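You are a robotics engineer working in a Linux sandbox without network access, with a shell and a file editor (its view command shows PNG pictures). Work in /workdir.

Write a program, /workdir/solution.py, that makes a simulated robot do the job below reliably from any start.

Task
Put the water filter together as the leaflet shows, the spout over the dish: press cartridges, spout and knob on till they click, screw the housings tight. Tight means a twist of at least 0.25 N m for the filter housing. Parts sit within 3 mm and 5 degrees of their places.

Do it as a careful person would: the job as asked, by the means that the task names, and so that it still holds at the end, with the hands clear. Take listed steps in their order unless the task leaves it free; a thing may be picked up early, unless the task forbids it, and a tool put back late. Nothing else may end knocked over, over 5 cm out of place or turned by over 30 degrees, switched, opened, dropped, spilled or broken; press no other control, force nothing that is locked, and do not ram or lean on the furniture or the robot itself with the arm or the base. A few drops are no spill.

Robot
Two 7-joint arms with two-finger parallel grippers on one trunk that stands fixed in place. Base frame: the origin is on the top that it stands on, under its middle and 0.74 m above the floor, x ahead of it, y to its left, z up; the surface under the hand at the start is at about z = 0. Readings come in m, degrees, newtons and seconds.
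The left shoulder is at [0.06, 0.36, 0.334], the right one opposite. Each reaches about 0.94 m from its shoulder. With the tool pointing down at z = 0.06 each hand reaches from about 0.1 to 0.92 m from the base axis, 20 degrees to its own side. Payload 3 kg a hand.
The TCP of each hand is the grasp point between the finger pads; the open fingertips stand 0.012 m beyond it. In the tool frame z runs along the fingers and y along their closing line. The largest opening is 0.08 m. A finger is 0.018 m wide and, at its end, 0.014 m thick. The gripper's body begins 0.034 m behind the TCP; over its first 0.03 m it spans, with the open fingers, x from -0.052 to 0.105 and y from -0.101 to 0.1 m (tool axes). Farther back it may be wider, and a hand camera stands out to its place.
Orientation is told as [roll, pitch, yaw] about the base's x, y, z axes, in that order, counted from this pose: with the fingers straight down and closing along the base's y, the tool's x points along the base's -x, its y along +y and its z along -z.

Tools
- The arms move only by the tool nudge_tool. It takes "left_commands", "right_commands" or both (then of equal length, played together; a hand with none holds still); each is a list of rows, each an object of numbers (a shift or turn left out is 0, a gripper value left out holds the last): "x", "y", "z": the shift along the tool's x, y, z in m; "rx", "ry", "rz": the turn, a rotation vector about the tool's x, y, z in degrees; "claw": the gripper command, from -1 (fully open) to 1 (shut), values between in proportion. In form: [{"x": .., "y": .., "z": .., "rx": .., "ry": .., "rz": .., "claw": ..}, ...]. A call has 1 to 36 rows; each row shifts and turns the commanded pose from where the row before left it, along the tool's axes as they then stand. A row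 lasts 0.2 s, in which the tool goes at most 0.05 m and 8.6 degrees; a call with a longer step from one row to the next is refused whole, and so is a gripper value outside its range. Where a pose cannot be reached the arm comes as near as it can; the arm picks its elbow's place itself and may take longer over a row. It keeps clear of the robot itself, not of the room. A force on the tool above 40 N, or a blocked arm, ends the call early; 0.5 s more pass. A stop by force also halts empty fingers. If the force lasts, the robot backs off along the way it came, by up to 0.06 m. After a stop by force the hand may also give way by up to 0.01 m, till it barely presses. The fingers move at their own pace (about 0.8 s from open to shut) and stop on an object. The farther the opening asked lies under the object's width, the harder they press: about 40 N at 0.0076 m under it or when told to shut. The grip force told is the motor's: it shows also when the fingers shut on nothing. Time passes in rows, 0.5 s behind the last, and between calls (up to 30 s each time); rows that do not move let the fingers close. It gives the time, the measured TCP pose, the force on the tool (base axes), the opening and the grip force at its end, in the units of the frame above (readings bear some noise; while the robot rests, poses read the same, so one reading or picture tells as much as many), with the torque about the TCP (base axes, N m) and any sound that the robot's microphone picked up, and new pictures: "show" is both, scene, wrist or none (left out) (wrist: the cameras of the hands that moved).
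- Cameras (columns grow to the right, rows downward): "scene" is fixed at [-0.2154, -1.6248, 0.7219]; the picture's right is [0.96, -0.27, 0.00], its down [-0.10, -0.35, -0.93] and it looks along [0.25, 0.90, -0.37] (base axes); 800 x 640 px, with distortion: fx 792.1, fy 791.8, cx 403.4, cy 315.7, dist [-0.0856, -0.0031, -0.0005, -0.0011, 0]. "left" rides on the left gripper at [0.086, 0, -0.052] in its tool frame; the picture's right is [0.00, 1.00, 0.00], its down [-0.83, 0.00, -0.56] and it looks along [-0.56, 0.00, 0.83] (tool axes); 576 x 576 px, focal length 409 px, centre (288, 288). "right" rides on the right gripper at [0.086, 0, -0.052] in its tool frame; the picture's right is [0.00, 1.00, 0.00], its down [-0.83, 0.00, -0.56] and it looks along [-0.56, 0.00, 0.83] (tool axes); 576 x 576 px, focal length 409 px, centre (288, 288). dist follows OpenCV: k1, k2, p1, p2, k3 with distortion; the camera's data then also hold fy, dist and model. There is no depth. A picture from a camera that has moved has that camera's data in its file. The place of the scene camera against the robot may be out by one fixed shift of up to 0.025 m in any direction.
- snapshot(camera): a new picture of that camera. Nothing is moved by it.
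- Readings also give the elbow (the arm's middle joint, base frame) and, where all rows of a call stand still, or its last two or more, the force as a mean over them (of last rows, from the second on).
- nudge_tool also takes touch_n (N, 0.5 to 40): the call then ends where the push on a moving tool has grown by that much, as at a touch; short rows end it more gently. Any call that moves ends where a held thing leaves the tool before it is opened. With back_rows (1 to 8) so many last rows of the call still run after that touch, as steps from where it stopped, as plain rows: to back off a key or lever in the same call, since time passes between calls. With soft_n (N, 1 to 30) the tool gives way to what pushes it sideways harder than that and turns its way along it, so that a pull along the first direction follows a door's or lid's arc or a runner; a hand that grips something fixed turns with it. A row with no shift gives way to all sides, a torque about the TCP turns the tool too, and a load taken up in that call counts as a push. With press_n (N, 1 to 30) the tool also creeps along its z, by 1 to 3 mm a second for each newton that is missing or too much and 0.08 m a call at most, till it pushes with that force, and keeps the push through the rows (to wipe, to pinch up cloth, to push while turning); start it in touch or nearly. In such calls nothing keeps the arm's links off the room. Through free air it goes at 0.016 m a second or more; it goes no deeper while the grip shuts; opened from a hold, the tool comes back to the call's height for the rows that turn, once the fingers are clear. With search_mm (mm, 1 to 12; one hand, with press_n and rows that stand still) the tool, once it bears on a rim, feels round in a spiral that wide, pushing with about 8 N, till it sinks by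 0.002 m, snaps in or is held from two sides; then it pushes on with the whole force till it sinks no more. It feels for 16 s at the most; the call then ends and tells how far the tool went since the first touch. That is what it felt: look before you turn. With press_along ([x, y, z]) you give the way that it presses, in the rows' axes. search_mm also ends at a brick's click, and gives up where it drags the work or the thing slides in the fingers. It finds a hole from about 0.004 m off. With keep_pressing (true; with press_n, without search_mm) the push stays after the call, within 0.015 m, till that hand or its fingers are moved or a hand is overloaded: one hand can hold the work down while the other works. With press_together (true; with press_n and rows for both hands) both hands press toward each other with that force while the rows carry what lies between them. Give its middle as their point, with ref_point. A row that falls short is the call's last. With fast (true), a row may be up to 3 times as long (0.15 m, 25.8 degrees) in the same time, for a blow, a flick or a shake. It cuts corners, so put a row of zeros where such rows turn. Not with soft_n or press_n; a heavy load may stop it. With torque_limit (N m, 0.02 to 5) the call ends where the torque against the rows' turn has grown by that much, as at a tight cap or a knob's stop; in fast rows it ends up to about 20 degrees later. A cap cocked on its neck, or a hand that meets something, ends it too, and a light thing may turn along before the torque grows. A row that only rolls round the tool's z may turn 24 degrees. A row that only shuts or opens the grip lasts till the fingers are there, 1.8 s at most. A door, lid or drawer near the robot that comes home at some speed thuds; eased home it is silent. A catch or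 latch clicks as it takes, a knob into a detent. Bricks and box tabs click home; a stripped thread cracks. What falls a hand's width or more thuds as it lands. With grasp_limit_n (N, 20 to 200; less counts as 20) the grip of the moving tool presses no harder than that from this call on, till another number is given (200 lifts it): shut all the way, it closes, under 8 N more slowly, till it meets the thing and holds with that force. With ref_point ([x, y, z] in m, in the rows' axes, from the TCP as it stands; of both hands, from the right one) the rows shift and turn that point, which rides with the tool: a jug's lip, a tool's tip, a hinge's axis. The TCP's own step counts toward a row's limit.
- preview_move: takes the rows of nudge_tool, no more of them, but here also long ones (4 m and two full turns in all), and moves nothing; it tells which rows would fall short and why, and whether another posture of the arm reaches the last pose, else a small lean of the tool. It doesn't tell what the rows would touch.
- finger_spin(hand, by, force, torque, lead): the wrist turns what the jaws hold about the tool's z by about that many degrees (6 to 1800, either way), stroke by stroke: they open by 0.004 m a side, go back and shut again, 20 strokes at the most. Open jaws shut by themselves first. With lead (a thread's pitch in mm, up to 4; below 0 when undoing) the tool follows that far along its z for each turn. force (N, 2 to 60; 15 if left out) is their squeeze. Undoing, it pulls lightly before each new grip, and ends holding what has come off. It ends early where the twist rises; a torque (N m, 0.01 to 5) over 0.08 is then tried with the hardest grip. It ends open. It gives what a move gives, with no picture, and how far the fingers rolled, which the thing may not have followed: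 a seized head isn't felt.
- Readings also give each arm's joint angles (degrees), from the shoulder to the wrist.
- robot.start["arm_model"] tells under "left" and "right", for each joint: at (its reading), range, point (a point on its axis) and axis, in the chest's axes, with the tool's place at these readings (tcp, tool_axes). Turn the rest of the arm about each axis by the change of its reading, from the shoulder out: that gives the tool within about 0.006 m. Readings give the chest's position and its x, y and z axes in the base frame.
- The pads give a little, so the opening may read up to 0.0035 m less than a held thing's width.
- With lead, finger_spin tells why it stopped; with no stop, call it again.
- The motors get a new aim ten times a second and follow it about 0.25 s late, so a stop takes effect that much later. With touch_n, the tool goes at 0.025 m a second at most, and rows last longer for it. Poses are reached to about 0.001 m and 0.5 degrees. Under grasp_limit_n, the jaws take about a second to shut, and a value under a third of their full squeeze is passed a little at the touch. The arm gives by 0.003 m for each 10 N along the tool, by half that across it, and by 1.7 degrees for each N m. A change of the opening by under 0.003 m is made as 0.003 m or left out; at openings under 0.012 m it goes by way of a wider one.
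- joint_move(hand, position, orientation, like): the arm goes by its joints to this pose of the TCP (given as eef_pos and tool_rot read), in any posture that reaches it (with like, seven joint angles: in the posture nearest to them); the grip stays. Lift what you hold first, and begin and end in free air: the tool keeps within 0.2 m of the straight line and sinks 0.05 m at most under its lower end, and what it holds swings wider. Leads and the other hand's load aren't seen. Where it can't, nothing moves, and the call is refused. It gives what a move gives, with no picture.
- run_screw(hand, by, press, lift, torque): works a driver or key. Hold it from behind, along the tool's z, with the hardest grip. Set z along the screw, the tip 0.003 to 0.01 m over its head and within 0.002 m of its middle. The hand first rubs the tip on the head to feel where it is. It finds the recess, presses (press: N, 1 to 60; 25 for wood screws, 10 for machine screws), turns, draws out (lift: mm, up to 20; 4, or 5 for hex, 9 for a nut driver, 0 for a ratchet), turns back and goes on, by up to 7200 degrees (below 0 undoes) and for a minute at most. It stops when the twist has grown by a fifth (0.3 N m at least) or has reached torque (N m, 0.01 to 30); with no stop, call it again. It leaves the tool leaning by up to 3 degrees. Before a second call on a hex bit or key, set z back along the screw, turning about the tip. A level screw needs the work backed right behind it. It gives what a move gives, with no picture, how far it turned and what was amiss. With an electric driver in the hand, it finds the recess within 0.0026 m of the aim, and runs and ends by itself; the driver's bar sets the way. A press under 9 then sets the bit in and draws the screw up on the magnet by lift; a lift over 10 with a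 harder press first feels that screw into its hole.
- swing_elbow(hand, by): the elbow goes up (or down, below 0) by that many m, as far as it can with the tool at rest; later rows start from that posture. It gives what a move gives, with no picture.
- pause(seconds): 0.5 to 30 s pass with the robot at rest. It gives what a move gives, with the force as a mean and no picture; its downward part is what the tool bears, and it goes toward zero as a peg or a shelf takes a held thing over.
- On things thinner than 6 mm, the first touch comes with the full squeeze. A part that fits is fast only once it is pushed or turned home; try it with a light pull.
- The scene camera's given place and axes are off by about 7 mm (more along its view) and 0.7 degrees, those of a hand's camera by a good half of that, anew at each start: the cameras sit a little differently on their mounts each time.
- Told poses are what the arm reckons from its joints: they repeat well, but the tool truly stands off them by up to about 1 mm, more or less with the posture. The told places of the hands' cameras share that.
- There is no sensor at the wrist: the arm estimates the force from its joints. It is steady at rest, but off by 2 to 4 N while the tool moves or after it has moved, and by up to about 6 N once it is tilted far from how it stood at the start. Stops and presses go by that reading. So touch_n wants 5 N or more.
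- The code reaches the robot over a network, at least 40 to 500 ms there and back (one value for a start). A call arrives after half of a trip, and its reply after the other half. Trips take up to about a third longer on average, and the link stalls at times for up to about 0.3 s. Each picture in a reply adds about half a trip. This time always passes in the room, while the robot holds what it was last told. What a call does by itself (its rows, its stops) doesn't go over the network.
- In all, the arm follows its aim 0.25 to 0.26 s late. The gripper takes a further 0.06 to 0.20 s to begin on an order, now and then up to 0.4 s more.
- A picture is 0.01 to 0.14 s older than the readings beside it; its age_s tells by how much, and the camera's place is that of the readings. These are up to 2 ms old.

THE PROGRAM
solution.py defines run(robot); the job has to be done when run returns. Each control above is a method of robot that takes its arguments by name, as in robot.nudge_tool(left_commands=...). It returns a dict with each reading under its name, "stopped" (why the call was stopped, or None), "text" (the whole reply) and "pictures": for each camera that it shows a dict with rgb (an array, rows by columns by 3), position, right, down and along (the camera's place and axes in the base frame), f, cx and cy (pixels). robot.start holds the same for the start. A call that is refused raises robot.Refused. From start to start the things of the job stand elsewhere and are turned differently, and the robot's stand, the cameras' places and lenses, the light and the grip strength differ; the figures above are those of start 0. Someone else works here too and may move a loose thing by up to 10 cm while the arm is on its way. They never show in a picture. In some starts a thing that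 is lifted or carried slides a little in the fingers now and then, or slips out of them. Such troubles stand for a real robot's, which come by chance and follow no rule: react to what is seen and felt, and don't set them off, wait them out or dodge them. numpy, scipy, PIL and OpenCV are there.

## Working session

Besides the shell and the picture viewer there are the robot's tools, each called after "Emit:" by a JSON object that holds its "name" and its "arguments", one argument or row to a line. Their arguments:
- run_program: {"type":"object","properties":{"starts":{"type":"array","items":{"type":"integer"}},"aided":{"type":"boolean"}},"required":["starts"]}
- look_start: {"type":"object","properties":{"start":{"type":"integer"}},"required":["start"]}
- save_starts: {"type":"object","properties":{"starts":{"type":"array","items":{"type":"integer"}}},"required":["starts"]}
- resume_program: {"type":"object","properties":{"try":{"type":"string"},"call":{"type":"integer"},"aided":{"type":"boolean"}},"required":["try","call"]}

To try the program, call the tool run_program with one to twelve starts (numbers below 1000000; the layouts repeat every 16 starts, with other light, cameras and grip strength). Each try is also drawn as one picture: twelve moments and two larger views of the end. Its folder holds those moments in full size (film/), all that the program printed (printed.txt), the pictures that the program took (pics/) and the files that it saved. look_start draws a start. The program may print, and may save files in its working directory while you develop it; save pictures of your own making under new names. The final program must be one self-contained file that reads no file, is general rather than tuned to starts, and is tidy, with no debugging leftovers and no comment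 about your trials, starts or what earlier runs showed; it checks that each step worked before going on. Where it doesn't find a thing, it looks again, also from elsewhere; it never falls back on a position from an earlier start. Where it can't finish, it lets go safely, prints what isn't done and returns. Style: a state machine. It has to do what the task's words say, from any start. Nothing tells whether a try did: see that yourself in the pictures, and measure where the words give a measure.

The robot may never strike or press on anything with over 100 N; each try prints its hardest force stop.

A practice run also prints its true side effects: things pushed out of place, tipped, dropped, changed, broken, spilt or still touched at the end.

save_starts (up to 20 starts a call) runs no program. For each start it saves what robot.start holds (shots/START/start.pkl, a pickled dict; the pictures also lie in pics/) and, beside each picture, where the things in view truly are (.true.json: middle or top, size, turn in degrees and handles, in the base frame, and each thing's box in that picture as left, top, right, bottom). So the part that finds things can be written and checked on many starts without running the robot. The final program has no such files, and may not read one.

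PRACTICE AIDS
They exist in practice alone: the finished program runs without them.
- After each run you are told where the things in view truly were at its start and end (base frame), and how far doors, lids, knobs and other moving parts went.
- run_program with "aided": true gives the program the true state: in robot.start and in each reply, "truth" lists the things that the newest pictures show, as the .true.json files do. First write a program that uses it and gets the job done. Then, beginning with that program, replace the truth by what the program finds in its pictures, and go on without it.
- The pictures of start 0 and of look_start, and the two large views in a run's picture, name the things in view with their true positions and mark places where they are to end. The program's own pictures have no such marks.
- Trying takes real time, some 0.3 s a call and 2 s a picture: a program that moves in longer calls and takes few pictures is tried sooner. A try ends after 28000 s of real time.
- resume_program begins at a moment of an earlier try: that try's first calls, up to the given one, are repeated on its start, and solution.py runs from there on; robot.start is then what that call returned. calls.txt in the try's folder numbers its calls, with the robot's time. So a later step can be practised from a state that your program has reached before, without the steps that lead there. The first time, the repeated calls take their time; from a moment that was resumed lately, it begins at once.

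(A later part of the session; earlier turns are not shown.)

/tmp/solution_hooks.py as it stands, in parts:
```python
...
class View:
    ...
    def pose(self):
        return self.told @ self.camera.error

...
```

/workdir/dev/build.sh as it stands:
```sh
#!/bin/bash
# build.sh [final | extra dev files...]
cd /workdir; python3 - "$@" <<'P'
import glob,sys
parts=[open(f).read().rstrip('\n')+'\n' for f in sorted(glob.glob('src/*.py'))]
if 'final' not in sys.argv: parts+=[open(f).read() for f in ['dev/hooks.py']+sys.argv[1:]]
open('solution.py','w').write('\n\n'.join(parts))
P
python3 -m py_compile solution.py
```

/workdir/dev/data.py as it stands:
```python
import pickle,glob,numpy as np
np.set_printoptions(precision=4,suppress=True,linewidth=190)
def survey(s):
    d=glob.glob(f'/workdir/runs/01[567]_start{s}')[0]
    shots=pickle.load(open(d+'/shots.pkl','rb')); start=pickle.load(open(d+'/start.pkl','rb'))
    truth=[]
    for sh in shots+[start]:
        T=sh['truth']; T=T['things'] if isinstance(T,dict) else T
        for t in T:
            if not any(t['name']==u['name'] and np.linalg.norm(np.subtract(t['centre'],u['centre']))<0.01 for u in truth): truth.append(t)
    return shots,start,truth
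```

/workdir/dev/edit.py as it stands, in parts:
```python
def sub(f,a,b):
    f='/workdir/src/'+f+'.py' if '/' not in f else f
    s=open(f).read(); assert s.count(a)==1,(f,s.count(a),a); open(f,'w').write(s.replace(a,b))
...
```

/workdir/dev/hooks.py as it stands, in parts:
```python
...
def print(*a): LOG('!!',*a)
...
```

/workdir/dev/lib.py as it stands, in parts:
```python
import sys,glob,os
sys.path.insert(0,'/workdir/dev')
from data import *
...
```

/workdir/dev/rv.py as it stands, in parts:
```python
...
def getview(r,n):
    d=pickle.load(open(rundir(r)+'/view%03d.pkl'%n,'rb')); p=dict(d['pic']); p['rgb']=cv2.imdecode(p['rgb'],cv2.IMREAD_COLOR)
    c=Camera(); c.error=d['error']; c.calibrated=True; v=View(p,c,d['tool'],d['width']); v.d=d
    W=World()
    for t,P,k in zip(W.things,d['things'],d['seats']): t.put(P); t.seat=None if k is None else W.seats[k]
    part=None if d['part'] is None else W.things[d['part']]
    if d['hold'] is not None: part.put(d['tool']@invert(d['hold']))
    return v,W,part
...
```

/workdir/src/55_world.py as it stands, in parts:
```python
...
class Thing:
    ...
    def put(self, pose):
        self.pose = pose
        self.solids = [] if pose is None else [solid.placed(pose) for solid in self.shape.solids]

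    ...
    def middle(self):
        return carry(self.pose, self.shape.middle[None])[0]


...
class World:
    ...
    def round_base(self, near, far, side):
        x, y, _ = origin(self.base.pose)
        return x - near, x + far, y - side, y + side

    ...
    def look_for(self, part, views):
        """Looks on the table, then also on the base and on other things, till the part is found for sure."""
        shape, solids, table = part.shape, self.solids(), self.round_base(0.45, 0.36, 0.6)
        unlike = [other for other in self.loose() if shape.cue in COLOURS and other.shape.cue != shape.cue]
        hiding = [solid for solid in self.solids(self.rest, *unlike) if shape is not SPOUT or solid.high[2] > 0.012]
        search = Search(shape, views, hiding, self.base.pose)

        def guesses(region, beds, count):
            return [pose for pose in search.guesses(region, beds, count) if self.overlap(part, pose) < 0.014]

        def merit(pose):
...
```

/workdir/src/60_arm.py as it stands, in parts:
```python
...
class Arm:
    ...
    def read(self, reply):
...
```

View /workdir/v/a.png

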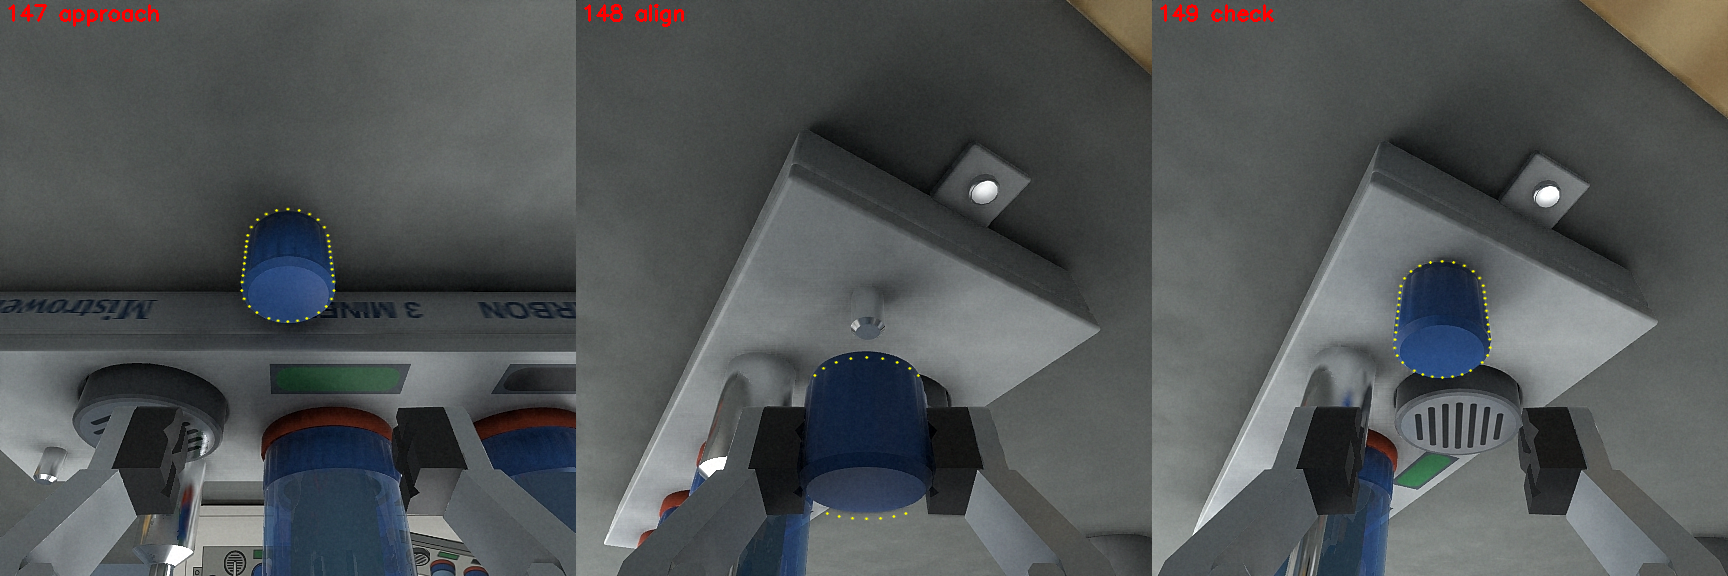

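```bash
cd /workdir && cat > /tmp/t228.py <<'E'
import sys; sys.path.insert(0,'/workdir/dev')
from rv import *
import lib
for first in (96,115,139,163):
    vs=[getview('051_start228',n) for n in range(first,first+18)]
    views=[v for v,_,_ in vs]; W=vs[-1][1]
    print(first,set(v.d['state'] for v in views))
    white=[p for p in W.parts if p.shape.name.startswith('white')][0]
    for side in (0.6,0.65):
        rb=World.round_base
        W.round_base=lambda a,b,c,side=side: rb(W,a,b,side if c==0.6 else c)
        white.put(None); W.look_for(white,views)
        print('  ',side,None if white.pose is None else (white.middle.round(3),white.pose[:3,2].round(2)))
E
python3 /tmp/t228.py; cat dev/ev.sh
```

```text
96 {'survey'}
   0.6 None
   0.65 (array([ 0.407, -0.643,  0.017]), array([-0.07, -1.  ,  0.02]))
115 {'survey'}
   0.6 (array([ 0.409, -0.617,  0.042]), array([ 0., -0.,  1.]))
   0.65 (array([ 0.407, -0.642,  0.017]), array([-0.07, -1.  ,  0.  ]))
139 {'survey'}
   0.6 (array([ 0.409, -0.617,  0.042]), array([ 0., -0.,  1.]))
   0.65 (array([ 0.407, -0.642,  0.017]), array([-0.07, -1.  ,  0.  ]))
163 {'survey'}
   0.6 (array([ 0.41 , -0.617,  0.043]), array([ 0., -0.,  1.]))
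   0.65 (array([ 0.407, -0.642,  0.017]), array([-0.07, -1.  ,  0.  ]))
cd /workdir
(OMP_NUM_THREADS=1 python3 dev/evalvis.py 16 17 18 19 20 21 22 23 > /tmp/a.txt 2>&1 & OMP_NUM_THREADS=1 python3 dev/evalvis.py 24 25 26 27 28 29 30 31 > /tmp/b.txt 2>&1; wait); cat /tmp/a.txt /tmp/b.txt
```

```bash
cd /workdir && cat dev/edit.py | head -20 && python3 - <<'E'
import sys; sys.path.insert(0,'/workdir/dev')
from edit import *
sub('55_world','self.round_base(0.45, 0.36, 0.6)','self.round_base(0.45, 0.36, 0.65)')
E
bash dev/build.sh; time bash dev/ev.sh | cut -c1-220
```

```text
def sub(f,a,b):
    f='/workdir/src/'+f+'.py' if '/' not in f else f
    s=open(f).read(); assert s.count(a)==1,(f,s.count(a),a); open(f,'w').write(s.replace(a,b))
def between(f,a,b,new):
    f='/workdir/src/'+f+'.py' if '/' not in f else f
    s=open(f).read(); i=s.index(a); j=s.index(b,i) if b else len(s); open(f,'w').write(s[:i]+new+s[j:])
16 40s le 1.1 80|sp 1.5 97|ho 1.2 91 e1.7|ho 1.8 79 e1.8|ho 1.3 89 e5.3|kn 1.2 85 e5.4|wh 2.0 88 e2.3|bl 1.8 93 e5.1|gr 1.1 92 e1.7|di 1.9 77 e1.2|sp 1.6 68
17 34s le 1.7 76|sp 0.2 92|ho 1.1 86 e2.9|ho 0.2 85 e3.2|ho 1.3 88 e0.6|kn 0.5 85 e6.0|wh 0.7 94 e1.2|bl 0.6 90 e2.1|gr 0.5 80 e1.7|di 0.4 77 e2.6|sp 2.4/-2 60
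18 51s le 1.7 73|sp 1.2 94|ho 0.7 77 e4.2|ho 1.0 80 e3.5|ho 1.4 86 e0.6|kn 1.2 74 e2.9|wh 1.1 90 e1.2|bl 1.2 69 e4.0|gr 1.2 82 e3.1|di 1.6 68 e4.4|sp 1.0 42
19 38s le 1.5 82|sp 1.0 96|ho 0.7 89 e5.6|ho 1.1 90 e5.3|ho 1.7 88 e3.4|kn 1.2 85 e2.4|wh 1.5 92 e1.0|bl 1.3 93 e5.6|gr 0.6 93 e3.3|di 0.5 75 e2.2|sp 1.8 49
20 29s le 1.7 79|sp 0.6 86|ho 0.8 85 e1.2|ho 1.4 89 e3.9|ho 1.5 87 e2.1|kn 1.0 83 e6.3|wh 1.2 90 e1.5|bl 1.1 93 e4.1|gr 1.0 93 e3.3|di 0.4 78 e2.8|sp 1.5 56
21 39s le 2.1 76|sp 1.0 97|ho 1.3 85 e0.7|ho 1.5 80 e1.7|ho 1.6 91 e0.6|kn 1.1 81 e3.9|wh 0.9 88 e1.0|bl 1.6 93 e1.5|gr 0.9 80 e1.2|di 1.5 70 e4.3|sp 3.1 46
22 29s le 1.5 82|sp 0.3 95|ho 0.9 92 e3.4|ho 0.4 93 e3.4|ho 0.2/1 85 e3.4|kn 0.5 80 e4.2|wh 0.7 97 e2.4|bl 0.4 98 e3.3|gr 0.6 97 e3.2|di 0.5 79 e4.7|sp 1.7 67
23 43s le 2.7 81|sp 1.7 95|ho 0.8 88 e5.8|ho 1.7 90 e4.9|ho 1.4 82 e2.2|kn 1.2 81 e6.0|wh 1.8 87 e2.8|bl 2.1 90 e2.3|gr 1.3 79 e2.2|di 0.9 73 e2.0|sp 2.9/1 48
24 36s le 0.8 82|sp 0.4 85|ho 0.6 93 e5.7|ho 0.4 87 e5.7|ho 0.6 95 e4.2|kn 0.3 84 e5.1|wh 0.5 90 e1.4|bl 0.5 82 e4.4|gr 0.5 92 e2.4|di 1.2 73 e2.4|sp 0.5 47
25 30s le 1.2 82|sp 0.2 99|se 0.6/3 98|ho 0.2 85 e6.3|ho 1.0 87 e1.2|ho 0.4 87 e4.1|kn 0.4/3 89 e1.1|wh 0.2 96 e2.7|bl 0.7 95 e3.2|gr 0.4 91 e3.9|di 0.1 78 e3.5|sp 1.9/-2 61
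26 29s le 6.6 62|sp 0.7 98|ho 0.6 83 e5.0|ho 0.6 84 e1.7|ho 0.8 93 e2.8|kn 1.0 79 e3.5|wh 0.6 92 e1.1|bl 1.0 93 e3.3|gr 0.8 90 e4.3|di 0.3 67 e5.0|sp 3.2 38
27 36s le 1.3 82|sp 0.6 91|ho 0.8 93 e6.1|ho 0.7 93 e4.6|ho 0.4 91 e4.0|kn 0.8 81 e4.4|wh 0.6 92 e1.2|bl 0.9 96 e3.2|gr 0.7 95 e6.0|di 0.4 79 e3.7|sp 2.0 51
28 30s le 1.5 80|sp 1.0 97|ho 1.2 92 e1.7|ho 0.1 86 e3.8|ho 0.1 81 e3.2|kn 0.8 91 e4.6|wh 1.0 95 e2.2|bl 0.2 94 e5.4|gr 0.6 95 e4.7|di 0.6 77 e3.3|sp 1.5 73
29 35s le 1.2 81|sp 0.8 93|ho 0.3 88 e2.9|ho 0.4 91 e5.0|ho 0.8 89 e0.6|kn 0.4 81 e4.3|wh 0.8 92 e0.1|bl 0.6 92 e1.2|gr 0.3 93 e0.7|di 1.1 75 e4.3|sp 1.2/3 47
30 37s le 1.4 76|sp 1.2 95|ho 0.9 89 e5.9|ho 0.6 92 e3.5|ho 0.2 86 e5.0|kn 0.9 88 e6.3|wh 0.8 90 e2.5|bl 0.6 90 e4.5|gr 0.3 92 e3.0|di 1.1 76 e1.2|sp 1.4 42
31 54s le 2.0 72|sp 0.3 88|ho 0.3 92 e4.1|ho 0.9 93 e1.6|ho 0.1 95 e4.1|kn 0.5 81 e5.0|wh 0.4 92 e2.5|bl 0.9 89 e0.6|gr 0.8 94 e4.5|di 0.8 76 e2.1|sp 0.4 63
real	5m27.249s
user	10m25.148s
sys	0m3.813s
```

Emit:
{"name": "run_program", "arguments": {
  "starts": [236,237,238,239,240,241,242,243,244,245,246,247],
  "aided": true
}}

```text
start 236: the program ran to its end; ended at 1843 s after 814 calls; force stops 0; side effects: none; picture: runs/059_start236/film.png
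truly, at the start (base frame, m): seal ring middle [0.293, -0.167, 0.004], turned 147.0 degrees; seal ring middle [0.515, -0.125, 0.004], turned -162.0 degrees; seal ring middle [0.513, -0.265, 0.004], turned 6.0 degrees; drip dish middle [0.195, -0.278, 0.01], turned -122.0 degrees; sediment cartridge middle [0.228, 0.224, 0.017], turned -21.0 degrees; filter housing middle [0.587, 0.253, 0.028], turned -45.0 degrees; carbon cartridge middle [0.195, -0.033, 0.017], turned 178.0 degrees; filter housing middle [0.205, 0.297, 0.028], turned -91.0 degrees; mineral cartridge middle [0.291, 0.079, 0.017], turned 68.0 degrees; filter housing middle [0.405, 0.241, 0.028], turned -147.0 degrees; spout middle [0.49, -0.133, 0.075], turned 162.0 degrees; tap knob middle [0.188, -0.101, 0.013], turned 96.0 degrees; leaflet middle [0.669, -0.06, 0.133], turned -90.0 degrees; spout rest middle [0.4, -0.35, 0.014], turned -90.0 degrees
truly, at the end (base frame, m): seal ring middle [0.418, -0.1, 0.034], turned -168.0 degrees; seal ring middle [0.419, 0.07, 0.034], turned -75.0 degrees; seal ring middle [0.418, -0.015, 0.034], turned 3.0 degrees; drip dish middle [0.389, -0.173, 0.032], turned 159.0 degrees; filter housing middle [0.418, -0.015, 0.087], turned 179.0 degrees; filter housing middle [0.418, -0.1, 0.087], turned -23.0 degrees; filter housing middle [0.418, 0.07, 0.087], turned 163.0 degrees; spout middle [0.421, -0.172, 0.105], turned -91.0 degrees; tap knob middle [0.43, -0.228, 0.043], turned 81.0 degrees; tea basket middle [0.3, 0.85, 0.031], turned -90.0 degrees
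setbacks 8 open 0

start 237: the program ran to its end; ended at 1427 s after 554 calls; force stops 0; side effects: none; picture: runs/059_start237/film.png
truly, at the start (base frame, m): seal ring middle [0.507, 0.211, 0.004], turned -77.0 degrees; seal ring middle [0.297, 0.099, 0.004], turned 76.0 degrees; drip dish middle [0.2, -0.228, 0.01], turned -48.0 degrees; sediment cartridge middle [0.555, 0.42, 0.017], turned 142.0 degrees; filter housing middle [0.432, 0.523, 0.028], turned 95.0 degrees; carbon cartridge middle [0.387, 0.407, 0.017], turned -136.0 degrees; filter housing middle [0.268, 0.349, 0.028], turned 136.0 degrees; mineral cartridge middle [0.2, 0.471, 0.017], turned -137.0 degrees; filter housing middle [0.289, 0.215, 0.028], turned 82.0 degrees; spout middle [0.479, -0.229, 0.015], turned -124.0 degrees; tap knob middle [0.546, -0.135, 0.013], turned -99.0 degrees; leaflet middle [0.669, 0.14, 0.133], turned -90.0 degrees; spout rest middle [0.47, -0.179, 0.014], turned -90.0 degrees
truly, at the end (base frame, m): seal ring middle [0.418, 0.185, 0.034], turned -63.0 degrees; seal ring middle [0.417, 0.27, 0.034], turned -89.0 degrees; seal ring middle [0.418, 0.1, 0.034], turned 78.0 degrees; drip dish middle [0.389, 0.029, 0.032], turned -92.0 degrees; filter housing middle [0.418, 0.185, 0.087], turned 112.0 degrees; filter housing middle [0.418, 0.1, 0.087], turned -153.0 degrees; filter housing middle [0.418, 0.27, 0.087], turned -122.0 degrees; spout middle [0.421, 0.028, 0.105], turned -90.0 degrees; tap knob middle [0.43, -0.028, 0.043], turned 36.0 degrees
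setbacks 1 open 0

start 238: the program ran to its end; ended at 1922 s after 868 calls; force stops 0; side effects: none; picture: runs/059_start238/film.png
truly, at the start (base frame, m): seal ring middle [0.187, 0.276, 0.004], turned 7.0 degrees; seal ring middle [0.21, -0.338, 0.004], turned -98.0 degrees; seal ring middle [0.315, 0.009, 0.004], turned -175.0 degrees; drip dish middle [0.421, -0.495, 0.01], turned -106.0 degrees; sediment cartridge middle [0.382, 0.325, 0.017], turned 67.0 degrees; filter housing middle [0.185, -0.068, 0.028], turned 7.0 degrees; carbon cartridge middle [0.173, 0.039, 0.017], turned -134.0 degrees; filter housing middle [0.303, 0.196, 0.028], turned -27.0 degrees; mineral cartridge middle [0.324, 0.101, 0.017], turned 64.0 degrees; filter housing middle [0.52, 0.139, 0.028], turned 160.0 degrees; spout middle [0.179, -0.192, 0.009], turned 69.0 degrees; tap knob middle [0.274, -0.072, 0.013], turned 140.0 degrees; leaflet middle [0.586, -0.154, 0.133], turned -97.0 degrees; spout rest middle [0.4, -0.35, 0.014], turned -90.0 degrees
truly, at the end (base frame, m): seal ring middle [0.419, 0.07, 0.034], turned 0.0 degrees; seal ring middle [0.418, -0.1, 0.034], turned -102.0 degrees; seal ring middle [0.418, -0.015, 0.034], turned -174.0 degrees; drip dish middle [0.388, -0.172, 0.032], turned -148.0 degrees; filter housing middle [0.418, 0.07, 0.087], turned -125.0 degrees; filter housing middle [0.418, -0.1, 0.087], turned 123.0 degrees; filter housing middle [0.418, -0.015, 0.087], turned -93.0 degrees; spout middle [0.421, -0.172, 0.105], turned -90.0 degrees; tap knob middle [0.43, -0.228, 0.043], turned -116.0 degrees; tea basket middle [0.3, 0.85, 0.031], turned -90.0 degrees
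setbacks 9 open 0

start 239: the program ran to its end; ended at 1685 s after 626 calls; force stops 1, the hardest at 40 N; side effects: none; picture: runs/059_start239/film.png
truly, at the start (base frame, m): seal ring middle [0.3, -0.075, 0.004], turned -16.0 degrees; seal ring middle [0.217, 0.167, 0.004], turned 130.0 degrees; seal ring middle [0.238, -0.329, 0.004], turned -137.0 degrees; drip dish middle [0.33, -0.47, 0.01], turned 25.0 degrees; sediment cartridge middle [0.299, 0.055, 0.017], turned -76.0 degrees; filter housing middle [0.304, 0.282, 0.028], turned -177.0 degrees; carbon cartridge middle [0.545, 0.37, 0.017], turned -66.0 degrees; filter housing middle [0.057, 0.2, 0.028], turned 134.0 degrees; mineral cartridge middle [0.162, 0.028, 0.017], turned -88.0 degrees; filter housing middle [0.428, 0.283, 0.028], turned 120.0 degrees; spout middle [0.313, -0.147, 0.015], turned -95.0 degrees; tap knob middle [0.504, -0.132, 0.013], turned 19.0 degrees; leaflet middle [0.655, -0.027, 0.133], turned -87.0 degrees; spout rest middle [0.4, -0.35, 0.014], turned -90.0 degrees
truly, at the end (base frame, m): seal ring middle [0.418, -0.015, 0.034], turned -15.0 degrees; seal ring middle [0.418, 0.071, 0.034], turned 129.0 degrees; seal ring middle [0.418, -0.099, 0.034], turned -132.0 degrees; drip dish middle [0.389, -0.172, 0.032], turned 0.0 degrees; filter housing middle [0.418, -0.015, 0.087], turned -152.0 degrees; filter housing middle [0.418, -0.1, 0.087], turned -119.0 degrees; filter housing middle [0.418, 0.07, 0.087], turned 68.0 degrees; spout middle [0.421, -0.172, 0.105], turned -90.0 degrees; tap knob middle [0.43, -0.228, 0.043], turned -25.0 degrees
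setbacks 3 open 0

start 240: the program ran to its end; ended at 1443 s after 624 calls; force stops 0; side effects: none; picture: runs/059_start240/film.png
truly, at the start (base frame, m): seal ring middle [0.191, -0.5, 0.004], turned -36.0 degrees; seal ring middle [0.212, -0.297, 0.004], turned -8.0 degrees; drip dish middle [0.302, -0.499, 0.01], turned -41.0 degrees; sediment cartridge middle [0.461, 0.128, 0.017], turned -101.0 degrees; filter housing middle [0.082, 0.22, 0.028], turned -9.0 degrees; carbon cartridge middle [0.325, 0.126, 0.017], turned 12.0 degrees; mineral cartridge middle [0.327, 0.322, 0.017], turned 171.0 degrees; filter housing middle [0.504, 0.273, 0.028], turned -45.0 degrees; spout middle [0.419, -0.09, 0.075], turned -102.0 degrees; tap knob middle [0.267, -0.135, 0.013], turned 117.0 degrees; leaflet middle [0.619, -0.11, 0.133], turned -90.0 degrees; spout rest middle [0.35, -0.4, 0.014], turned -90.0 degrees
truly, at the end (base frame, m): seal ring middle [0.368, -0.065, 0.034], turned 168.0 degrees; seal ring middle [0.368, 0.019, 0.034], turned -31.0 degrees; seal ring middle [0.368, -0.151, 0.034], turned 33.0 degrees; drip dish middle [0.339, -0.222, 0.032], turned -85.0 degrees; filter housing middle [0.368, -0.065, 0.087], turned 144.0 degrees; filter housing middle [0.368, 0.02, 0.087], turned -107.0 degrees; filter housing middle [0.368, -0.15, 0.087], turned 102.0 degrees; spout middle [0.371, -0.222, 0.105], turned -90.0 degrees; tap knob middle [0.38, -0.278, 0.043], turned -91.0 degrees
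setbacks 2 open 0

start 241: the program ran to its end; ended at 1361 s after 535 calls; force stops 0; side effects: none; picture: runs/059_start241/film.png
truly, at the start (base frame, m): seal ring middle [0.292, 0.124, 0.004], turned 83.0 degrees; seal ring middle [0.121, 0.112, 0.004], turned 1.0 degrees; seal ring middle [0.157, 0.012, 0.004], turned -34.0 degrees; drip dish middle [0.188, -0.243, 0.01], turned -17.0 degrees; sediment cartridge middle [0.362, 0.441, 0.017], turned -44.0 degrees; filter housing middle [0.54, 0.433, 0.028], turned 37.0 degrees; carbon cartridge middle [0.532, 0.186, 0.017], turned 49.0 degrees; filter housing middle [0.231, 0.337, 0.028], turned -122.0 degrees; mineral cartridge middle [0.513, 0.118, 0.017], turned -173.0 degrees; filter housing middle [0.407, 0.317, 0.028], turned 147.0 degrees; spout middle [0.441, -0.259, 0.016], turned 103.0 degrees; tap knob middle [0.274, 0.018, 0.013], turned 118.0 degrees; leaflet middle [0.669, 0.04, 0.133], turned -90.0 degrees; spout rest middle [0.342, -0.31, 0.014], turned -77.0 degrees
truly, at the end (base frame, m): seal ring middle [0.418, 0.084, 0.034], turned 86.0 degrees; seal ring middle [0.418, 0.169, 0.034], turned 0.0 degrees; seal ring middle [0.418, -0.001, 0.034], turned -33.0 degrees; drip dish middle [0.389, -0.071, 0.032], turned -76.0 degrees; filter housing middle [0.418, 0.0, 0.087], turned -137.0 degrees; filter housing middle [0.418, 0.085, 0.087], turned 179.0 degrees; filter housing middle [0.418, 0.17, 0.087], turned -122.0 degrees; spout middle [0.421, -0.072, 0.105], turned -90.0 degrees; tap knob middle [0.43, -0.128, 0.043], turned 14.0 degrees
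setbacks 0 open 0

start 242: the program ran to its end; ended at 1447 s after 622 calls; force stops 0; side effects: none; picture: runs/059_start242/film.png
truly, at the start (base frame, m): seal ring middle [0.295, 0.059, 0.004], turned -179.0 degrees; seal ring middle [0.207, 0.16, 0.004], turned -176.0 degrees; seal ring middle [0.285, -0.042, 0.004], turned 69.0 degrees; sediment cartridge middle [0.393, 0.419, 0.017], turned -68.0 degrees; filter housing middle [0.344, 0.264, 0.028], turned 43.0 degrees; carbon cartridge middle [0.492, 0.195, 0.017], turned 86.0 degrees; filter housing middle [0.192, 0.27, 0.028], turned 107.0 degrees; mineral cartridge middle [0.499, 0.04, 0.017], turned 158.0 degrees; filter housing middle [0.596, 0.344, 0.028], turned 89.0 degrees; spout middle [0.36, -0.396, 0.009], turned 144.0 degrees; tap knob middle [0.594, -0.237, 0.013], turned -81.0 degrees; spout rest middle [0.406, -0.293, 0.014], turned -91.0 degrees; leaflet middle [0.659, 0.042, 0.133], turned -88.0 degrees
truly, at the end (base frame, m): seal ring middle [0.418, 0.084, 0.034], turned -179.0 degrees; seal ring middle [0.417, 0.17, 0.034], turned 179.0 degrees; seal ring middle [0.418, -0.001, 0.034], turned 70.0 degrees; drip dish middle [0.389, -0.073, 0.032], turned 56.0 degrees; filter housing middle [0.418, 0.0, 0.087], turned -120.0 degrees; filter housing middle [0.418, 0.085, 0.087], turned -123.0 degrees; filter housing middle [0.418, 0.17, 0.087], turned 179.0 degrees; spout middle [0.421, -0.072, 0.105], turned -90.0 degrees; tap knob middle [0.43, -0.128, 0.043], turned -21.0 degrees
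setbacks 1 open 0

start 243: the program ran to its end; ended at 1528 s after 625 calls; force stops 2, the hardest at 40 N; side effects: none; picture: runs/059_start243/film.png
truly, at the start (base frame, m): seal ring middle [0.505, -0.182, 0.004], turned 110.0 degrees; seal ring middle [0.128, 0.105, 0.004], turned -111.0 degrees; seal ring middle [0.181, -0.097, 0.004], turned -127.0 degrees; drip dish middle [0.297, -0.396, 0.01], turned -145.0 degrees; sediment cartridge middle [0.161, -0.001, 0.017], turned -155.0 degrees; filter housing middle [0.34, 0.287, 0.028], turned 91.0 degrees; carbon cartridge middle [0.299, 0.125, 0.017], turned -32.0 degrees; filter housing middle [0.439, 0.203, 0.028], turned -131.0 degrees; mineral cartridge middle [0.31, -0.03, 0.017], turned -127.0 degrees; filter housing middle [0.217, 0.304, 0.028], turned 61.0 degrees; spout middle [0.301, -0.184, 0.009], turned 98.0 degrees; tap knob middle [0.103, -0.225, 0.013], turned -44.0 degrees; spout rest middle [0.4, -0.35, 0.014], turned -90.0 degrees; leaflet middle [0.674, -0.083, 0.133], turned -91.0 degrees
truly, at the end (base frame, m): seal ring middle [0.418, -0.101, 0.034], turned 119.0 degrees; seal ring middle [0.418, 0.069, 0.034], turned -112.0 degrees; seal ring middle [0.418, -0.015, 0.034], turned -128.0 degrees; drip dish middle [0.388, -0.172, 0.032], turned 156.0 degrees; filter housing middle [0.418, -0.015, 0.087], turned -152.0 degrees; filter housing middle [0.418, 0.07, 0.087], turned 164.0 degrees; filter housing middle [0.418, -0.1, 0.087], turned -141.0 degrees; spout middle [0.421, -0.172, 0.105], turned -91.0 degrees; tap knob middle [0.43, -0.228, 0.043], turned -150.0 degrees
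setbacks 3 open 0

start 244: the program ran to its end; ended at 1928 s after 790 calls; force stops 1, the hardest at 40 N; side effects: none; picture: runs/059_start244/film.png
truly, at the start (base frame, m): seal ring middle [0.455, 0.068, 0.004], turned 106.0 degrees; seal ring middle [0.185, 0.001, 0.004], turned -14.0 degrees; seal ring middle [0.076, -0.098, 0.004], turned -83.0 degrees; drip dish middle [0.197, -0.262, 0.01], turned -144.0 degrees; sediment cartridge middle [0.055, 0.145, 0.017], turned 159.0 degrees; filter housing middle [0.509, 0.282, 0.028], turned -11.0 degrees; carbon cartridge middle [0.368, 0.273, 0.017], turned 86.0 degrees; filter housing middle [0.242, 0.378, 0.028], turned -42.0 degrees; mineral cartridge middle [0.215, 0.109, 0.017], turned -16.0 degrees; filter housing middle [0.254, 0.257, 0.028], turned 151.0 degrees; spout middle [0.071, -0.201, 0.009], turned -19.0 degrees; tap knob middle [0.259, -0.062, 0.013], turned 118.0 degrees; leaflet middle [0.621, -0.026, 0.133], turned -88.0 degrees
truly, at the end (base frame, m): seal ring middle [0.368, 0.034, 0.034], turned 108.0 degrees; seal ring middle [0.368, -0.05, 0.034], turned -17.0 degrees; seal ring middle [0.368, 0.12, 0.034], turned -83.0 degrees; drip dish middle [0.339, -0.122, 0.032], turned 139.0 degrees; filter housing middle [0.368, 0.12, 0.087], turned -76.0 degrees; filter housing middle [0.368, -0.05, 0.087], turned -5.0 degrees; filter housing middle [0.368, 0.035, 0.087], turned -146.0 degrees; spout middle [0.371, -0.122, 0.105], turned -91.0 degrees; tap knob middle [0.38, -0.178, 0.043], turned -91.0 degrees
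setbacks 6 open 0

start 245: the program ran to its end; ended at 2013 s after 865 calls; force stops 4, the hardest at 43 N; side effects: none; picture: runs/059_start245/film.png
truly, at the start (base frame, m): seal ring middle [0.498, 0.157, 0.004], turned -51.0 degrees; seal ring middle [0.294, 0.161, 0.004], turned -117.0 degrees; seal ring middle [0.175, 0.141, 0.004], turned -146.0 degrees; drip dish middle [0.137, -0.074, 0.01], turned -70.0 degrees; sediment cartridge middle [0.28, 0.314, 0.017], turned -104.0 degrees; filter housing middle [0.599, 0.479, 0.028], turned -50.0 degrees; carbon cartridge middle [0.375, 0.545, 0.017], turned -100.0 degrees; filter housing middle [0.214, 0.435, 0.028], turned 31.0 degrees; mineral cartridge middle [0.19, 0.315, 0.017], turned -125.0 degrees; filter housing middle [0.489, 0.37, 0.028], turned 6.0 degrees; spout middle [0.231, -0.092, 0.009], turned -104.0 degrees; tap knob middle [0.523, 0.042, 0.013], turned 17.0 degrees; leaflet middle [0.669, 0.14, 0.133], turned -90.0 degrees; spout rest middle [0.4, -0.15, 0.014], turned -90.0 degrees
truly, at the end (base frame, m): seal ring middle [0.417, 0.185, 0.034], turned -43.0 degrees; seal ring middle [0.419, 0.099, 0.034], turned -117.0 degrees; seal ring middle [0.418, 0.27, 0.034], turned -148.0 degrees; drip dish middle [0.39, 0.029, 0.032], turned -36.0 degrees; filter housing middle [0.418, 0.185, 0.087], turned -159.0 degrees; filter housing middle [0.418, 0.1, 0.087], turned 158.0 degrees; filter housing middle [0.418, 0.27, 0.087], turned -122.0 degrees; spout middle [0.421, 0.028, 0.105], turned -89.0 degrees; tap knob middle [0.43, -0.028, 0.043], turned -77.0 degrees
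setbacks 8 open 0

start 246: the program ran to its end; ended at 1537 s after 678 calls; force stops 1, the hardest at 40 N; side effects: none; picture: runs/059_start246/film.png
truly, at the start (base frame, m): seal ring middle [0.323, -0.049, 0.004], turned 76.0 degrees; seal ring middle [0.514, 0.056, 0.004], turned -74.0 degrees; seal ring middle [0.313, -0.148, 0.004], turned -108.0 degrees; drip dish middle [0.208, -0.142, 0.01], turned 104.0 degrees; sediment cartridge middle [0.282, 0.064, 0.017], turned 86.0 degrees; filter housing middle [0.155, 0.123, 0.027], turned 84.0 degrees; filter housing middle [0.145, 0.221, 0.028], turned 31.0 degrees; mineral cartridge middle [0.365, 0.203, 0.017], turned 17.0 degrees; filter housing middle [0.514, 0.202, 0.028], turned -5.0 degrees; spout middle [0.52, -0.15, 0.009], turned 99.0 degrees; tap knob middle [0.333, -0.26, 0.013], turned 35.0 degrees; leaflet middle [0.669, -0.06, 0.133], turned -90.0 degrees; spout rest middle [0.4, -0.35, 0.014], turned -90.0 degrees
truly, at the end (base frame, m): seal ring middle [0.418, -0.015, 0.034], turned 77.0 degrees; seal ring middle [0.417, 0.071, 0.034], turned -73.0 degrees; seal ring middle [0.419, -0.1, 0.034], turned -97.0 degrees; drip dish middle [0.39, -0.171, 0.032], turned 60.0 degrees; filter housing middle [0.418, -0.015, 0.087], turned -164.0 degrees; filter housing middle [0.418, -0.1, 0.087], turned -125.0 degrees; filter housing middle [0.418, 0.07, 0.087], turned 133.0 degrees; spout middle [0.421, -0.172, 0.105], turned -90.0 degrees; tap knob middle [0.43, -0.228, 0.043], turned 137.0 degrees
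setbacks 4 open 0

start 247: the program ran to its end; ended at 1626 s after 682 calls; force stops 4, the hardest at 42 N; side effects: none; picture: runs/059_start247/film.png
truly, at the start (base frame, m): seal ring middle [0.508, -0.092, 0.004], turned 140.0 degrees; seal ring middle [0.257, -0.168, 0.004], turned -98.0 degrees; seal ring middle [0.189, -0.264, 0.004], turned 82.0 degrees; drip dish middle [0.27, -0.415, 0.01], turned -18.0 degrees; sediment cartridge middle [0.34, 0.233, 0.017], turned -30.0 degrees; filter housing middle [0.309, 0.042, 0.028], turned -111.0 degrees; carbon cartridge middle [0.408, 0.355, 0.017], turned -97.0 degrees; filter housing middle [0.279, 0.385, 0.028], turned -48.0 degrees; filter housing middle [0.466, 0.188, 0.028], turned 145.0 degrees; spout middle [0.464, -0.286, 0.014], turned 108.0 degrees; tap knob middle [0.33, -0.118, 0.013], turned -88.0 degrees; leaflet middle [0.677, 0.007, 0.133], turned -90.0 degrees; spout rest middle [0.4, -0.35, 0.014], turned -90.0 degrees
truly, at the end (base frame, m): seal ring middle [0.417, -0.1, 0.034], turned 143.0 degrees; seal ring middle [0.417, -0.015, 0.034], turned -94.0 degrees; seal ring middle [0.418, 0.07, 0.034], turned 84.0 degrees; drip dish middle [0.389, -0.172, 0.032], turned -60.0 degrees; filter housing middle [0.418, -0.015, 0.087], turned 178.0 degrees; filter housing middle [0.418, -0.1, 0.087], turned -142.0 degrees; filter housing middle [0.418, 0.07, 0.087], turned -114.0 degrees; spout middle [0.421, -0.172, 0.105], turned -89.0 degrees; tap knob middle [0.43, -0.228, 0.043], turned -106.0 degrees
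setbacks 6 open 0
```

```bash
cd /workdir
for f in runs/059*/log.txt; do echo "== $f"; grep "Setback" $f | sed 's/; the commanded.*//; s/stopped in row [0-9]* (\w* hand): //' | cut -c13-90 | sort | uniq -c | sort -rn; done
```

```text
== runs/059_start236/log.txt
      6 the held thing left the tool
      1 the place isn't free
      1 the housing isn't where it was
== runs/059_start237/log.txt
      1 the seal ring isn't on its seat
== runs/059_start238/log.txt
      5 the held thing left the tool
      3 the way is out of reach
      1 the white cartridge isn't where it was
== runs/059_start239/log.txt
      1 the housing doesn't screw down
      1 the held thing left the tool
      1 the black cartridge isn't where it was
== runs/059_start240/log.txt
      1 the seal ring has slid in the fingers
      1 the held thing left the tool
== runs/059_start241/log.txt
== runs/059_start242/log.txt
      1 the seal ring isn't in the fingers
== runs/059_start243/log.txt
      1 the seal ring isn't where it was
      1 the housing isn't where it was put
      1 the held thing left the tool
== runs/059_start244/log.txt
      5 the held thing left the tool
      1 it found no way there; nothing moved
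== runs/059_start245/log.txt
      4 the held thing left the tool
      2 the spout doesn't click
      1 the spout isn't where it was
      1 the spout isn't held as planned
== runs/059_start246/log.txt
      2 the held thing left the tool
      1 the white cartridge doesn't click
      1 the place isn't free
== runs/059_start247/log.txt
      3 the held thing left the tool
      1 the place isn't free
      1 the knob isn't where it was
      1 the fingers met something
```

```bash
cd /workdir && grep -B14 -A14 "doesn't screw" runs/059_start239/log.txt | cut -c1-170; echo =====245; awk '/PLAN.*spout/{p=1} p' runs/059_start245/log.txt | grep -v "seatfit\|hop err" | cut -c1-150 | head -110; echo ====246;  grep -B14 -A12 "doesn't click" runs/059_start246/log.txt | cut -c1-170; echo ===238; grep -B2 "way is out" runs/059_start238/log.txt | cut -c1-260
```

```text
   v63 appro d(-0.0 -0.1 0.0) turn 0 sup 0.92 truth-fit (-0.8 0.4 -0.2)
   width 0.0553
   v64 fit housi d(1.3 0.1 0.6) rot[0 0 0] sup 0.89 truth-fit (-0.5 -1.3 0.1)
   feel off (0.5 0.8 5.7)
   v65 check d(0.2 0.8 0.0) turn 0 sup 0.80 truth-fit (-1.2 -1.4 -0.0)
PLAN 774s left housing at [0.47  0.29  0.049] grip z92 tilt 0 -> seat
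   v66 appro d(-0.8 -0.9 -0.0) turn 0 sup 0.89 truth-fit (-0.4 -0.5 -0.0)
   width 0.0550
   v67 fit housi d(0.9 0.2 -0.5) rot[0 0 0] sup 0.89 truth-fit (-0.6 -0.6 0.0)
   feel off (0.0 0.1 10.1)
   screwed (1100, 0.5) (1070.0, False) h 7.2 ['fingers rolled: 1070.0']
   stopped: the twist at the wrist rose to the torque asked for
   screwed (1100, 0.5) (175.0, True) h 8.4 ['fingers rolled: 175.0']
   screwed (-1400, 1.0) (-880.0, False) h 16.1 ['fingers rolled: -880.0']
!! Setback: the housing doesn't screw down
   (v68 in screw)
RECOVER
   feel off (-1.0 0.2 0.0)
LOOK_AGAIN
   v69 seatfit look_again housi d(-0.2 0.6 -1.5) turn 0.1 s 0.82
PLAN 1014s right housing at [0.418 0.07  0.094] grip z92 tilt 0 -> seat
   v73 appro d(0.2 -0.8 -0.0) turn 0 sup 0.90 truth-fit (-0.5 0.6 0.5)
   width 0.0545
   stopped: the twist at the wrist rose to the torque asked for
   screwed (1100, 0.5) (808.0, True) h -7.2 ['fingers rolled: 808.0']
   v74 seatfit check housi d(0.0 -0.3 -0.7) turn 0.3 s 0.85
PLAN 1113s left housing at [0.305 0.282 0.028] grip z82 tilt 48 -> up
   v75 appro d(0.6 0.4 0.0) turn 0 sup 0.89 truth-fit (-1.3 -0.2 -0.2)
   width 0.0553
=====245
PLAN 1339s left spout at [ 0.231 -0.092  0.008] grip z105 tilt 70 -> up
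   v95 appro d(-0.9 0.4 0.0) turn 1 sup 0.71 truth-fit (0.9 0.0 0.7)
   width 0.0072
   v96 fit spout d(-1.2 -1.2 -2.5) rot[0 3 1] sup 0.80 truth-fit (-1.0 0.0 -3.1)
   feel off (1.0 0.5 9.2)
   v97 check d(-2.2 0.3 0.0) turn 0 sup 0.81 truth-fit (-0.6 0.5 -0.2)
PLAN 1377s left spout at [ 0.222 -0.093  0.075] grip z125 tilt 0 -> seat
   v98 appro d(-1.1 1.0 -0.0) turn 0 sup 0.52 truth-fit (0.5 -0.5 -0.2)
   width 0.0084
   stopped: stopped in row 5 (left hand): the held thing left the tool; the commanded pose is now the measured one
!! Setback: stopped in row 5 (left hand): the held thing left the tool; the commanded pose is now the measured one
   (v99 in grasp)
RECOVER
   feel off (-0.1 0.4 0.4)
LOOK_AGAIN
PLAN 1426s right spout at [ 0.216 -0.087  0.075] grip z125 tilt 0 -> seat
   v104 appro d(0.4 0.6 0.0) turn 0 sup 0.66 truth-fit (-0.3 0.5 -0.2)
   width 0.0084
   v105 fit spout d(-0.7 0.4 -2.0) rot[0 1 0] sup 0.36 truth-fit (-19.7 -1.8 -19.9)
   feel off (0.2 0.9 14.6)
   press 10 {'search_mm': 4} h 37.7  touch: [0.0026, -0.0031, -0.0017]
   press 15  h 37.3 
   press 22  h 36.9 
   press 30  h 35.7 
   press 30  h 27.8 
!! Setback: the spout doesn't click
   (v106 in press)
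RECOVER
   feel off (-2.5 -0.7 -5.8)
   v107 fit spout d(-0.7 -0.3 -3.0) rot[0 2 0] sup 0.36 truth-fit (-20.9 -1.6 -10.7)
   feel off (0.8 0.8 4.7)
   press 10 {'search_mm': 4} h 21.4  touch: [0.0039, -0.0018, -0.0079]
   press 15  h 17.5 
   press 22  h -11.7 
   press 30  h -48.3 
   press 30  h -49.2 
   stopped: stopped in row 17 (right hand): the force on the tool passed its limit at 41 N (the readings are from after the stop); the commanded pose 
   feel off (0.6 1.7 21.6)
   stopped: stopped in row 15 (right hand): the force on the tool passed its limit at 41 N (the readings are from after the stop); the commanded pose 
   feel off (1.0 3.4 20.8)
   stopped: stopped in row 8 (right hand): the force on the tool passed its limit at 43 N (the readings are from after the stop); the commanded pose i
   feel off (2.9 0.6 23.4)
!! Setback: the spout doesn't click
   (v108 in press)
RECOVER
   feel off (-2.4 3.4 -2.4)
   v109 fit spout d(0.1 -0.3 -6.4) rot[0 3 0] sup 0.24 truth-fit (-47.3 -9.8 29.3)
!! Setback: the spout isn't held as planned
   (v110 in align)
   v111 fit spout d(0.0 -0.0 -0.0) rot[0 0 0] sup 0.00 truth-fit (-47.9 2.7 34.7)
   feel off (1.1 0.0 0.6)
   v112 check d(40.8 -15.5 0.0) turn 0 sup 0.39 truth-fit (-65.8 -27.8 -65.2)
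PLAN 1589s left spout at [0.248 0.021 0.075] grip z125 tilt 0 -> seat
   v113 appro d(4.8 0.7 0.0) turn 0 sup 0.19 truth-fit (-70.6 -28.5 -65.2)
!! Setback: the spout isn't where it was
   (v114 in approach)
LOOK_AGAIN
PLAN 1640s left spout at [ 0.182 -0.009  0.008] grip z105 tilt 70 -> up
   v119 appro d(-0.2 -0.0 0.0) turn 0 sup 0.57 truth-fit (0.2 1.9 1.7)
   width 0.0072
   v120 fit spout d(-1.3 0.3 -1.4) rot[-1  0 -1] sup 0.85 truth-fit (-0.5 0.7 0.9)
   feel off (0.0 0.2 4.8)
   v121 check d(-0.7 1.8 -0.0) turn 0 sup 0.87 truth-fit (0.1 -0.8 -0.2)
PLAN 1692s left spout at [0.21  0.004 0.075] grip z125 tilt 0 -> seat
   v122 appro d(1.0 -1.7 0.0) turn 0 sup 0.61 truth-fit (-0.9 1.0 -0.2)
   width 0.0084
   v123 fit spout d(-0.8 -0.7 -1.3) rot[-1  0  0] sup 0.55 truth-fit (-0.6 -1.3 -0.6)
   feel off (0.3 0.1 4.3)
   press 15  h 2.3 
   heard: snap
   press 22  h 0.9 
PLAN 1742s left knob at [0.523 0.043 0.013] grip z19 tilt 20 -> up
   v125 appro d(0.4 -0.7 0.0) turn 0 sup 0.75 truth-fit (-0.5 0.2 -0.0)
   width 0.0284
   v126 fit knob d(-0.0 -0.7 0.1) rot[0 0 0] sup 0.60 truth-fit (-1.9 0.7 -0.2)
   feel off (0.5 -0.3 6.2)
   v127 check d(-0.3 0.0 0.0) turn 0 sup 0.90 truth-fit (-0.7 0.8 -0.0)
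PLAN 1787s right knob at [0.25  0.09  0.013] grip z19 tilt 10 -> seat
   v128 appro d(-0.4 0.5 -0.0) turn 0 sup 0.97 truth-fit (-0.3 0.3 -0.0)
   width 0.0280
   stopped: stopped in row 10 (right hand): the held thing left the tool; the commanded pose is now the measured one
   heard: thud
!! Setback: stopped in row 10 (right hand): the held thing left the tool; the commanded pose is now the measured one
   (v129 in carry)
RECOVER
   feel off (0.3 -0.3 0.4)
LOOK_AGAIN
   orient knob 0.00
   orient knob 0.00
PLAN 1907s left knob at [ 0.154 -0.067  0.015] grip z13 tilt 70 -> up
   v138 appro d(1.1 0.4 -0.0) turn 1 sup 0.82 truth-fit (-0.5 -0.5 0.5)
   width 0.0276
   v139 fit knob d(-0.5 -1.0 -0.9) rot[0 0 0] sup 0.46 truth-fit (1.2 0.9 -0.4)
   feel off (-0.0 -0.1 5.8)
   v140 check d(0.5 -5.1 -4.9) turn 25 sup 1.00 truth-fit (0.9 1.7 -0.0)
PLAN 1940s left knob at [ 0.189 -0.05   0.013] grip z19 tilt 10 -> seat
   v141 appro d(1.3 1.0 0.0) turn 0 sup 0.85 truth-fit (-0.4 0.7 -0.0)
   width 0.0288
   v142 fit knob d(0.1 -0.9 -0.7) rot[0 0 0] sup 0.76 truth-fit (-0.5 -0.7 -0.9)
   v142 fit base d(0.8 0.1 -0.0) rot[0 0 0] sup 0.88 
   feel off (-0.5 -0.5 14.7)
   stopped: stopped in row 8 (left hand): it sank and bears again, or is held from two sides; the commanded pose is now the measured one
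   press 10 {'search_mm': 4} h 2.1  touch: [0.0003, 0.0008, -0.0106]
   press 15  h 2.0 
   heard: snap
   press 22  h 0.7 
LEAVE
END clock 2013 real 2105
====246
   v49 fit white d(-0.8 0.9 0.4) rot[0 2 0] sup 0.94 truth-fit (-0.4 1.5 -0.8)
   feel off (-0.2 0.6 7.5)
   v50 check d(-1.2 -0.0 0.0) turn 0 sup 0.86 truth-fit (0.2 0.6 0.5)
PLAN 520s right white cartridge at [0.229 0.05  0.043] grip z52 tilt 0 -> seat
   v51 appro d(0.7 1.1 -0.0) turn 0 sup 0.86 truth-fit (-0.5 -0.6 0.5)
   width 0.0332
   v52 fit white d(-0.4 -0.2 1.2) rot[0 0 0] sup 0.83 truth-fit (-0.3 -0.4 -17.7)
   feel off (-0.3 0.5 3.0)
   stopped: stopped in row 8 (right hand): it sank and bears again, or is held from two sides; the commanded pose is now the measured one
   press 10 {'search_mm': 4} h 21.8  touch: [0.0016, 0.003, -0.0057]
   press 15  h 21.7 
   press 22  h 21.5 
   press 30  h 21.4 
   press 30  h 21.2 
!! Setback: the white cartridge doesn't click
   (v53 in press)
RECOVER
   feel off (-0.5 -1.5 -6.1)
   v54 fit white d(0.6 0.2 0.1) rot[0 1 0] sup 0.93 truth-fit (-0.2 -0.6 -17.3)
   feel off (0.0 -0.2 3.1)
   press 10 {'search_mm': 4} h 20.6  touch: [-0.0002, -0.0007, -0.0066]
   press 15  h 20.5 
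   heard: snap
   press 22  h 16.9 
   v55 seatfit check white d(0.3 -1.4 -0.1) turn 1.7 s 0.92
PLAN 601s right green cartridge at [0.365 0.203 0.017] grip z55 tilt 60 -> lie
   v56 appro d(0.3 -0.6 -0.0) turn 0 sup 1.00 truth-fit (-0.2 0.6 -0.1)
===238
   hop err 1.0
   preview 1 of 16 right hand would fall short: row 14, 16 (row 14: the arm would meet the robot's body; short by 0.003 m and 0.0 degrees; no clear posture reaches the last pose from here; it does with the tool turned by [14.0, -4.0, -3.0] degrees a
!! Setback: the way is out of reach
--
PLAN 236s right seal ring at [0.187 0.276 0.004] grip z18 tilt 12 -> seat
   preview 2 of 19 right hand would fall short: row 17, 18, 19 (row 17: the arm would meet the robot's body; short by 0.007 m and 0.0 degrees; no clear posture reaches the last pose from here; it does with the tool turned by [-7.0, 13.0, 2.0] degree
!! Setback: the way is out of reach
--
PLAN 239s right seal ring at [0.187 0.276 0.004] grip z18 tilt 12 -> seat
   preview 3 of 19 right hand would fall short: row 17, 18, 19 (row 17: the arm would meet the robot's body; short by 0.007 m and 0.0 degrees; no clear posture reaches the last pose from here; it does with the tool turned by [-7.0, 13.0, 2.0] degree
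!! Setback: the way is out of reach
```

```bash
cd /workdir && python3 - <<'E'
import re,glob,numpy as np
rows={}
for f in sorted(glob.glob('runs/0[4-9]*/log.txt')):
    t=open(f).read()
    for b in re.split(r'\n(?=PLAN)',t):
        if '-> seat' not in b.split('\n')[0]: continue
        for m in re.finditer(r'v(\d+) fit (spout|knob|dish|seal |housi|white|black|green) d\(.*?\) rot.*? sup ([\d.]+) truth-fit \((.*?)\)',b):
            e=np.array(list(map(float,m[4].split()))); rows.setdefault(m[2],[]).append((float(m[3]),np.hypot(*e[:2]),e[2],f.split('/')[1],m[1]))
for k,R in rows.items():
    good=np.array([r[0] for r in R if r[1]<3.5 and abs(r[2])<9]); bad=[r for r in R if not(r[1]<3.5 and abs(r[2])<9)]
    print(k,len(R),'good pct',np.percentile(good,[0,1,5,10,50]).round(2),'bad',[(r[0],round(r[1]),round(r[2])) for r in sorted(bad)][:30])
print([ (r[0],r[3],r[4]) for r in rows['spout'] if r[0]<0.5])
E
```

```text
seal  230 good pct [0.37 0.82 0.88 0.92 0.97] bad []
black 75 good pct [0.76 0.78 0.8  0.82 0.87] bad [(0.94, 1, -17), (0.96, 1, -16), (0.97, 1, -17), (0.98, 0, -16), (1.0, 1, -17), (1.0, 1, -17)]
green 77 good pct [0.44 0.45 0.56 0.64 0.83] bad [(0.53, 1, -18), (0.54, 1, -18), (0.54, 1, -16), (0.61, 1, -18), (0.66, 1, -19), (0.69, 1, -18), (0.69, 1, -19), (0.69, 1, -18)]
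white 85 good pct [0.74 0.75 0.81 0.84 0.93] bad [(0.04, 5, 2), (0.08, 5, -3), (0.09, 4, -1), (0.24, 2, -13), (0.83, 0, -18), (0.87, 0, -18), (0.93, 1, -17), (0.94, 2, -17)]
housi 218 good pct [0.53 0.58 0.63 0.66 0.79] bad []
dish 132 good pct [0.47 0.51 0.58 0.61 0.87] bad [(0.66, 4, 0), (0.71, 4, -1)]
spout 81 good pct [0.55 0.56 0.58 0.59 0.66] bad [(0.0, 48, 35), (0.24, 48, 29), (0.36, 20, -20), (0.36, 21, -11), (0.37, 47, -15), (0.41, 11, -30), (0.42, 13, -29), (0.49, 7, -28), (0.5, 14, -32), (0.61, 6, -8), (0.64, 1, -30)]
knob 70 good pct [0.39 0.46 0.54 0.59 0.75] bad [(0.89, 6, 2)]
[(0.49, '041_start150', '86'), (0.42, '041_start150', '88'), (0.41, '041_start150', '92'), (0.37, '051_start229', '98'), (0.36, '059_start245', '105'), (0.36, '059_start245', '107'), (0.24, '059_start245', '109'), (0.0, '059_start245', '111')]
```

```bash
cd /workdir && python3 dev/rv.py 059_start245 105 106 107 108 109 110
```

```text
(no output)
```

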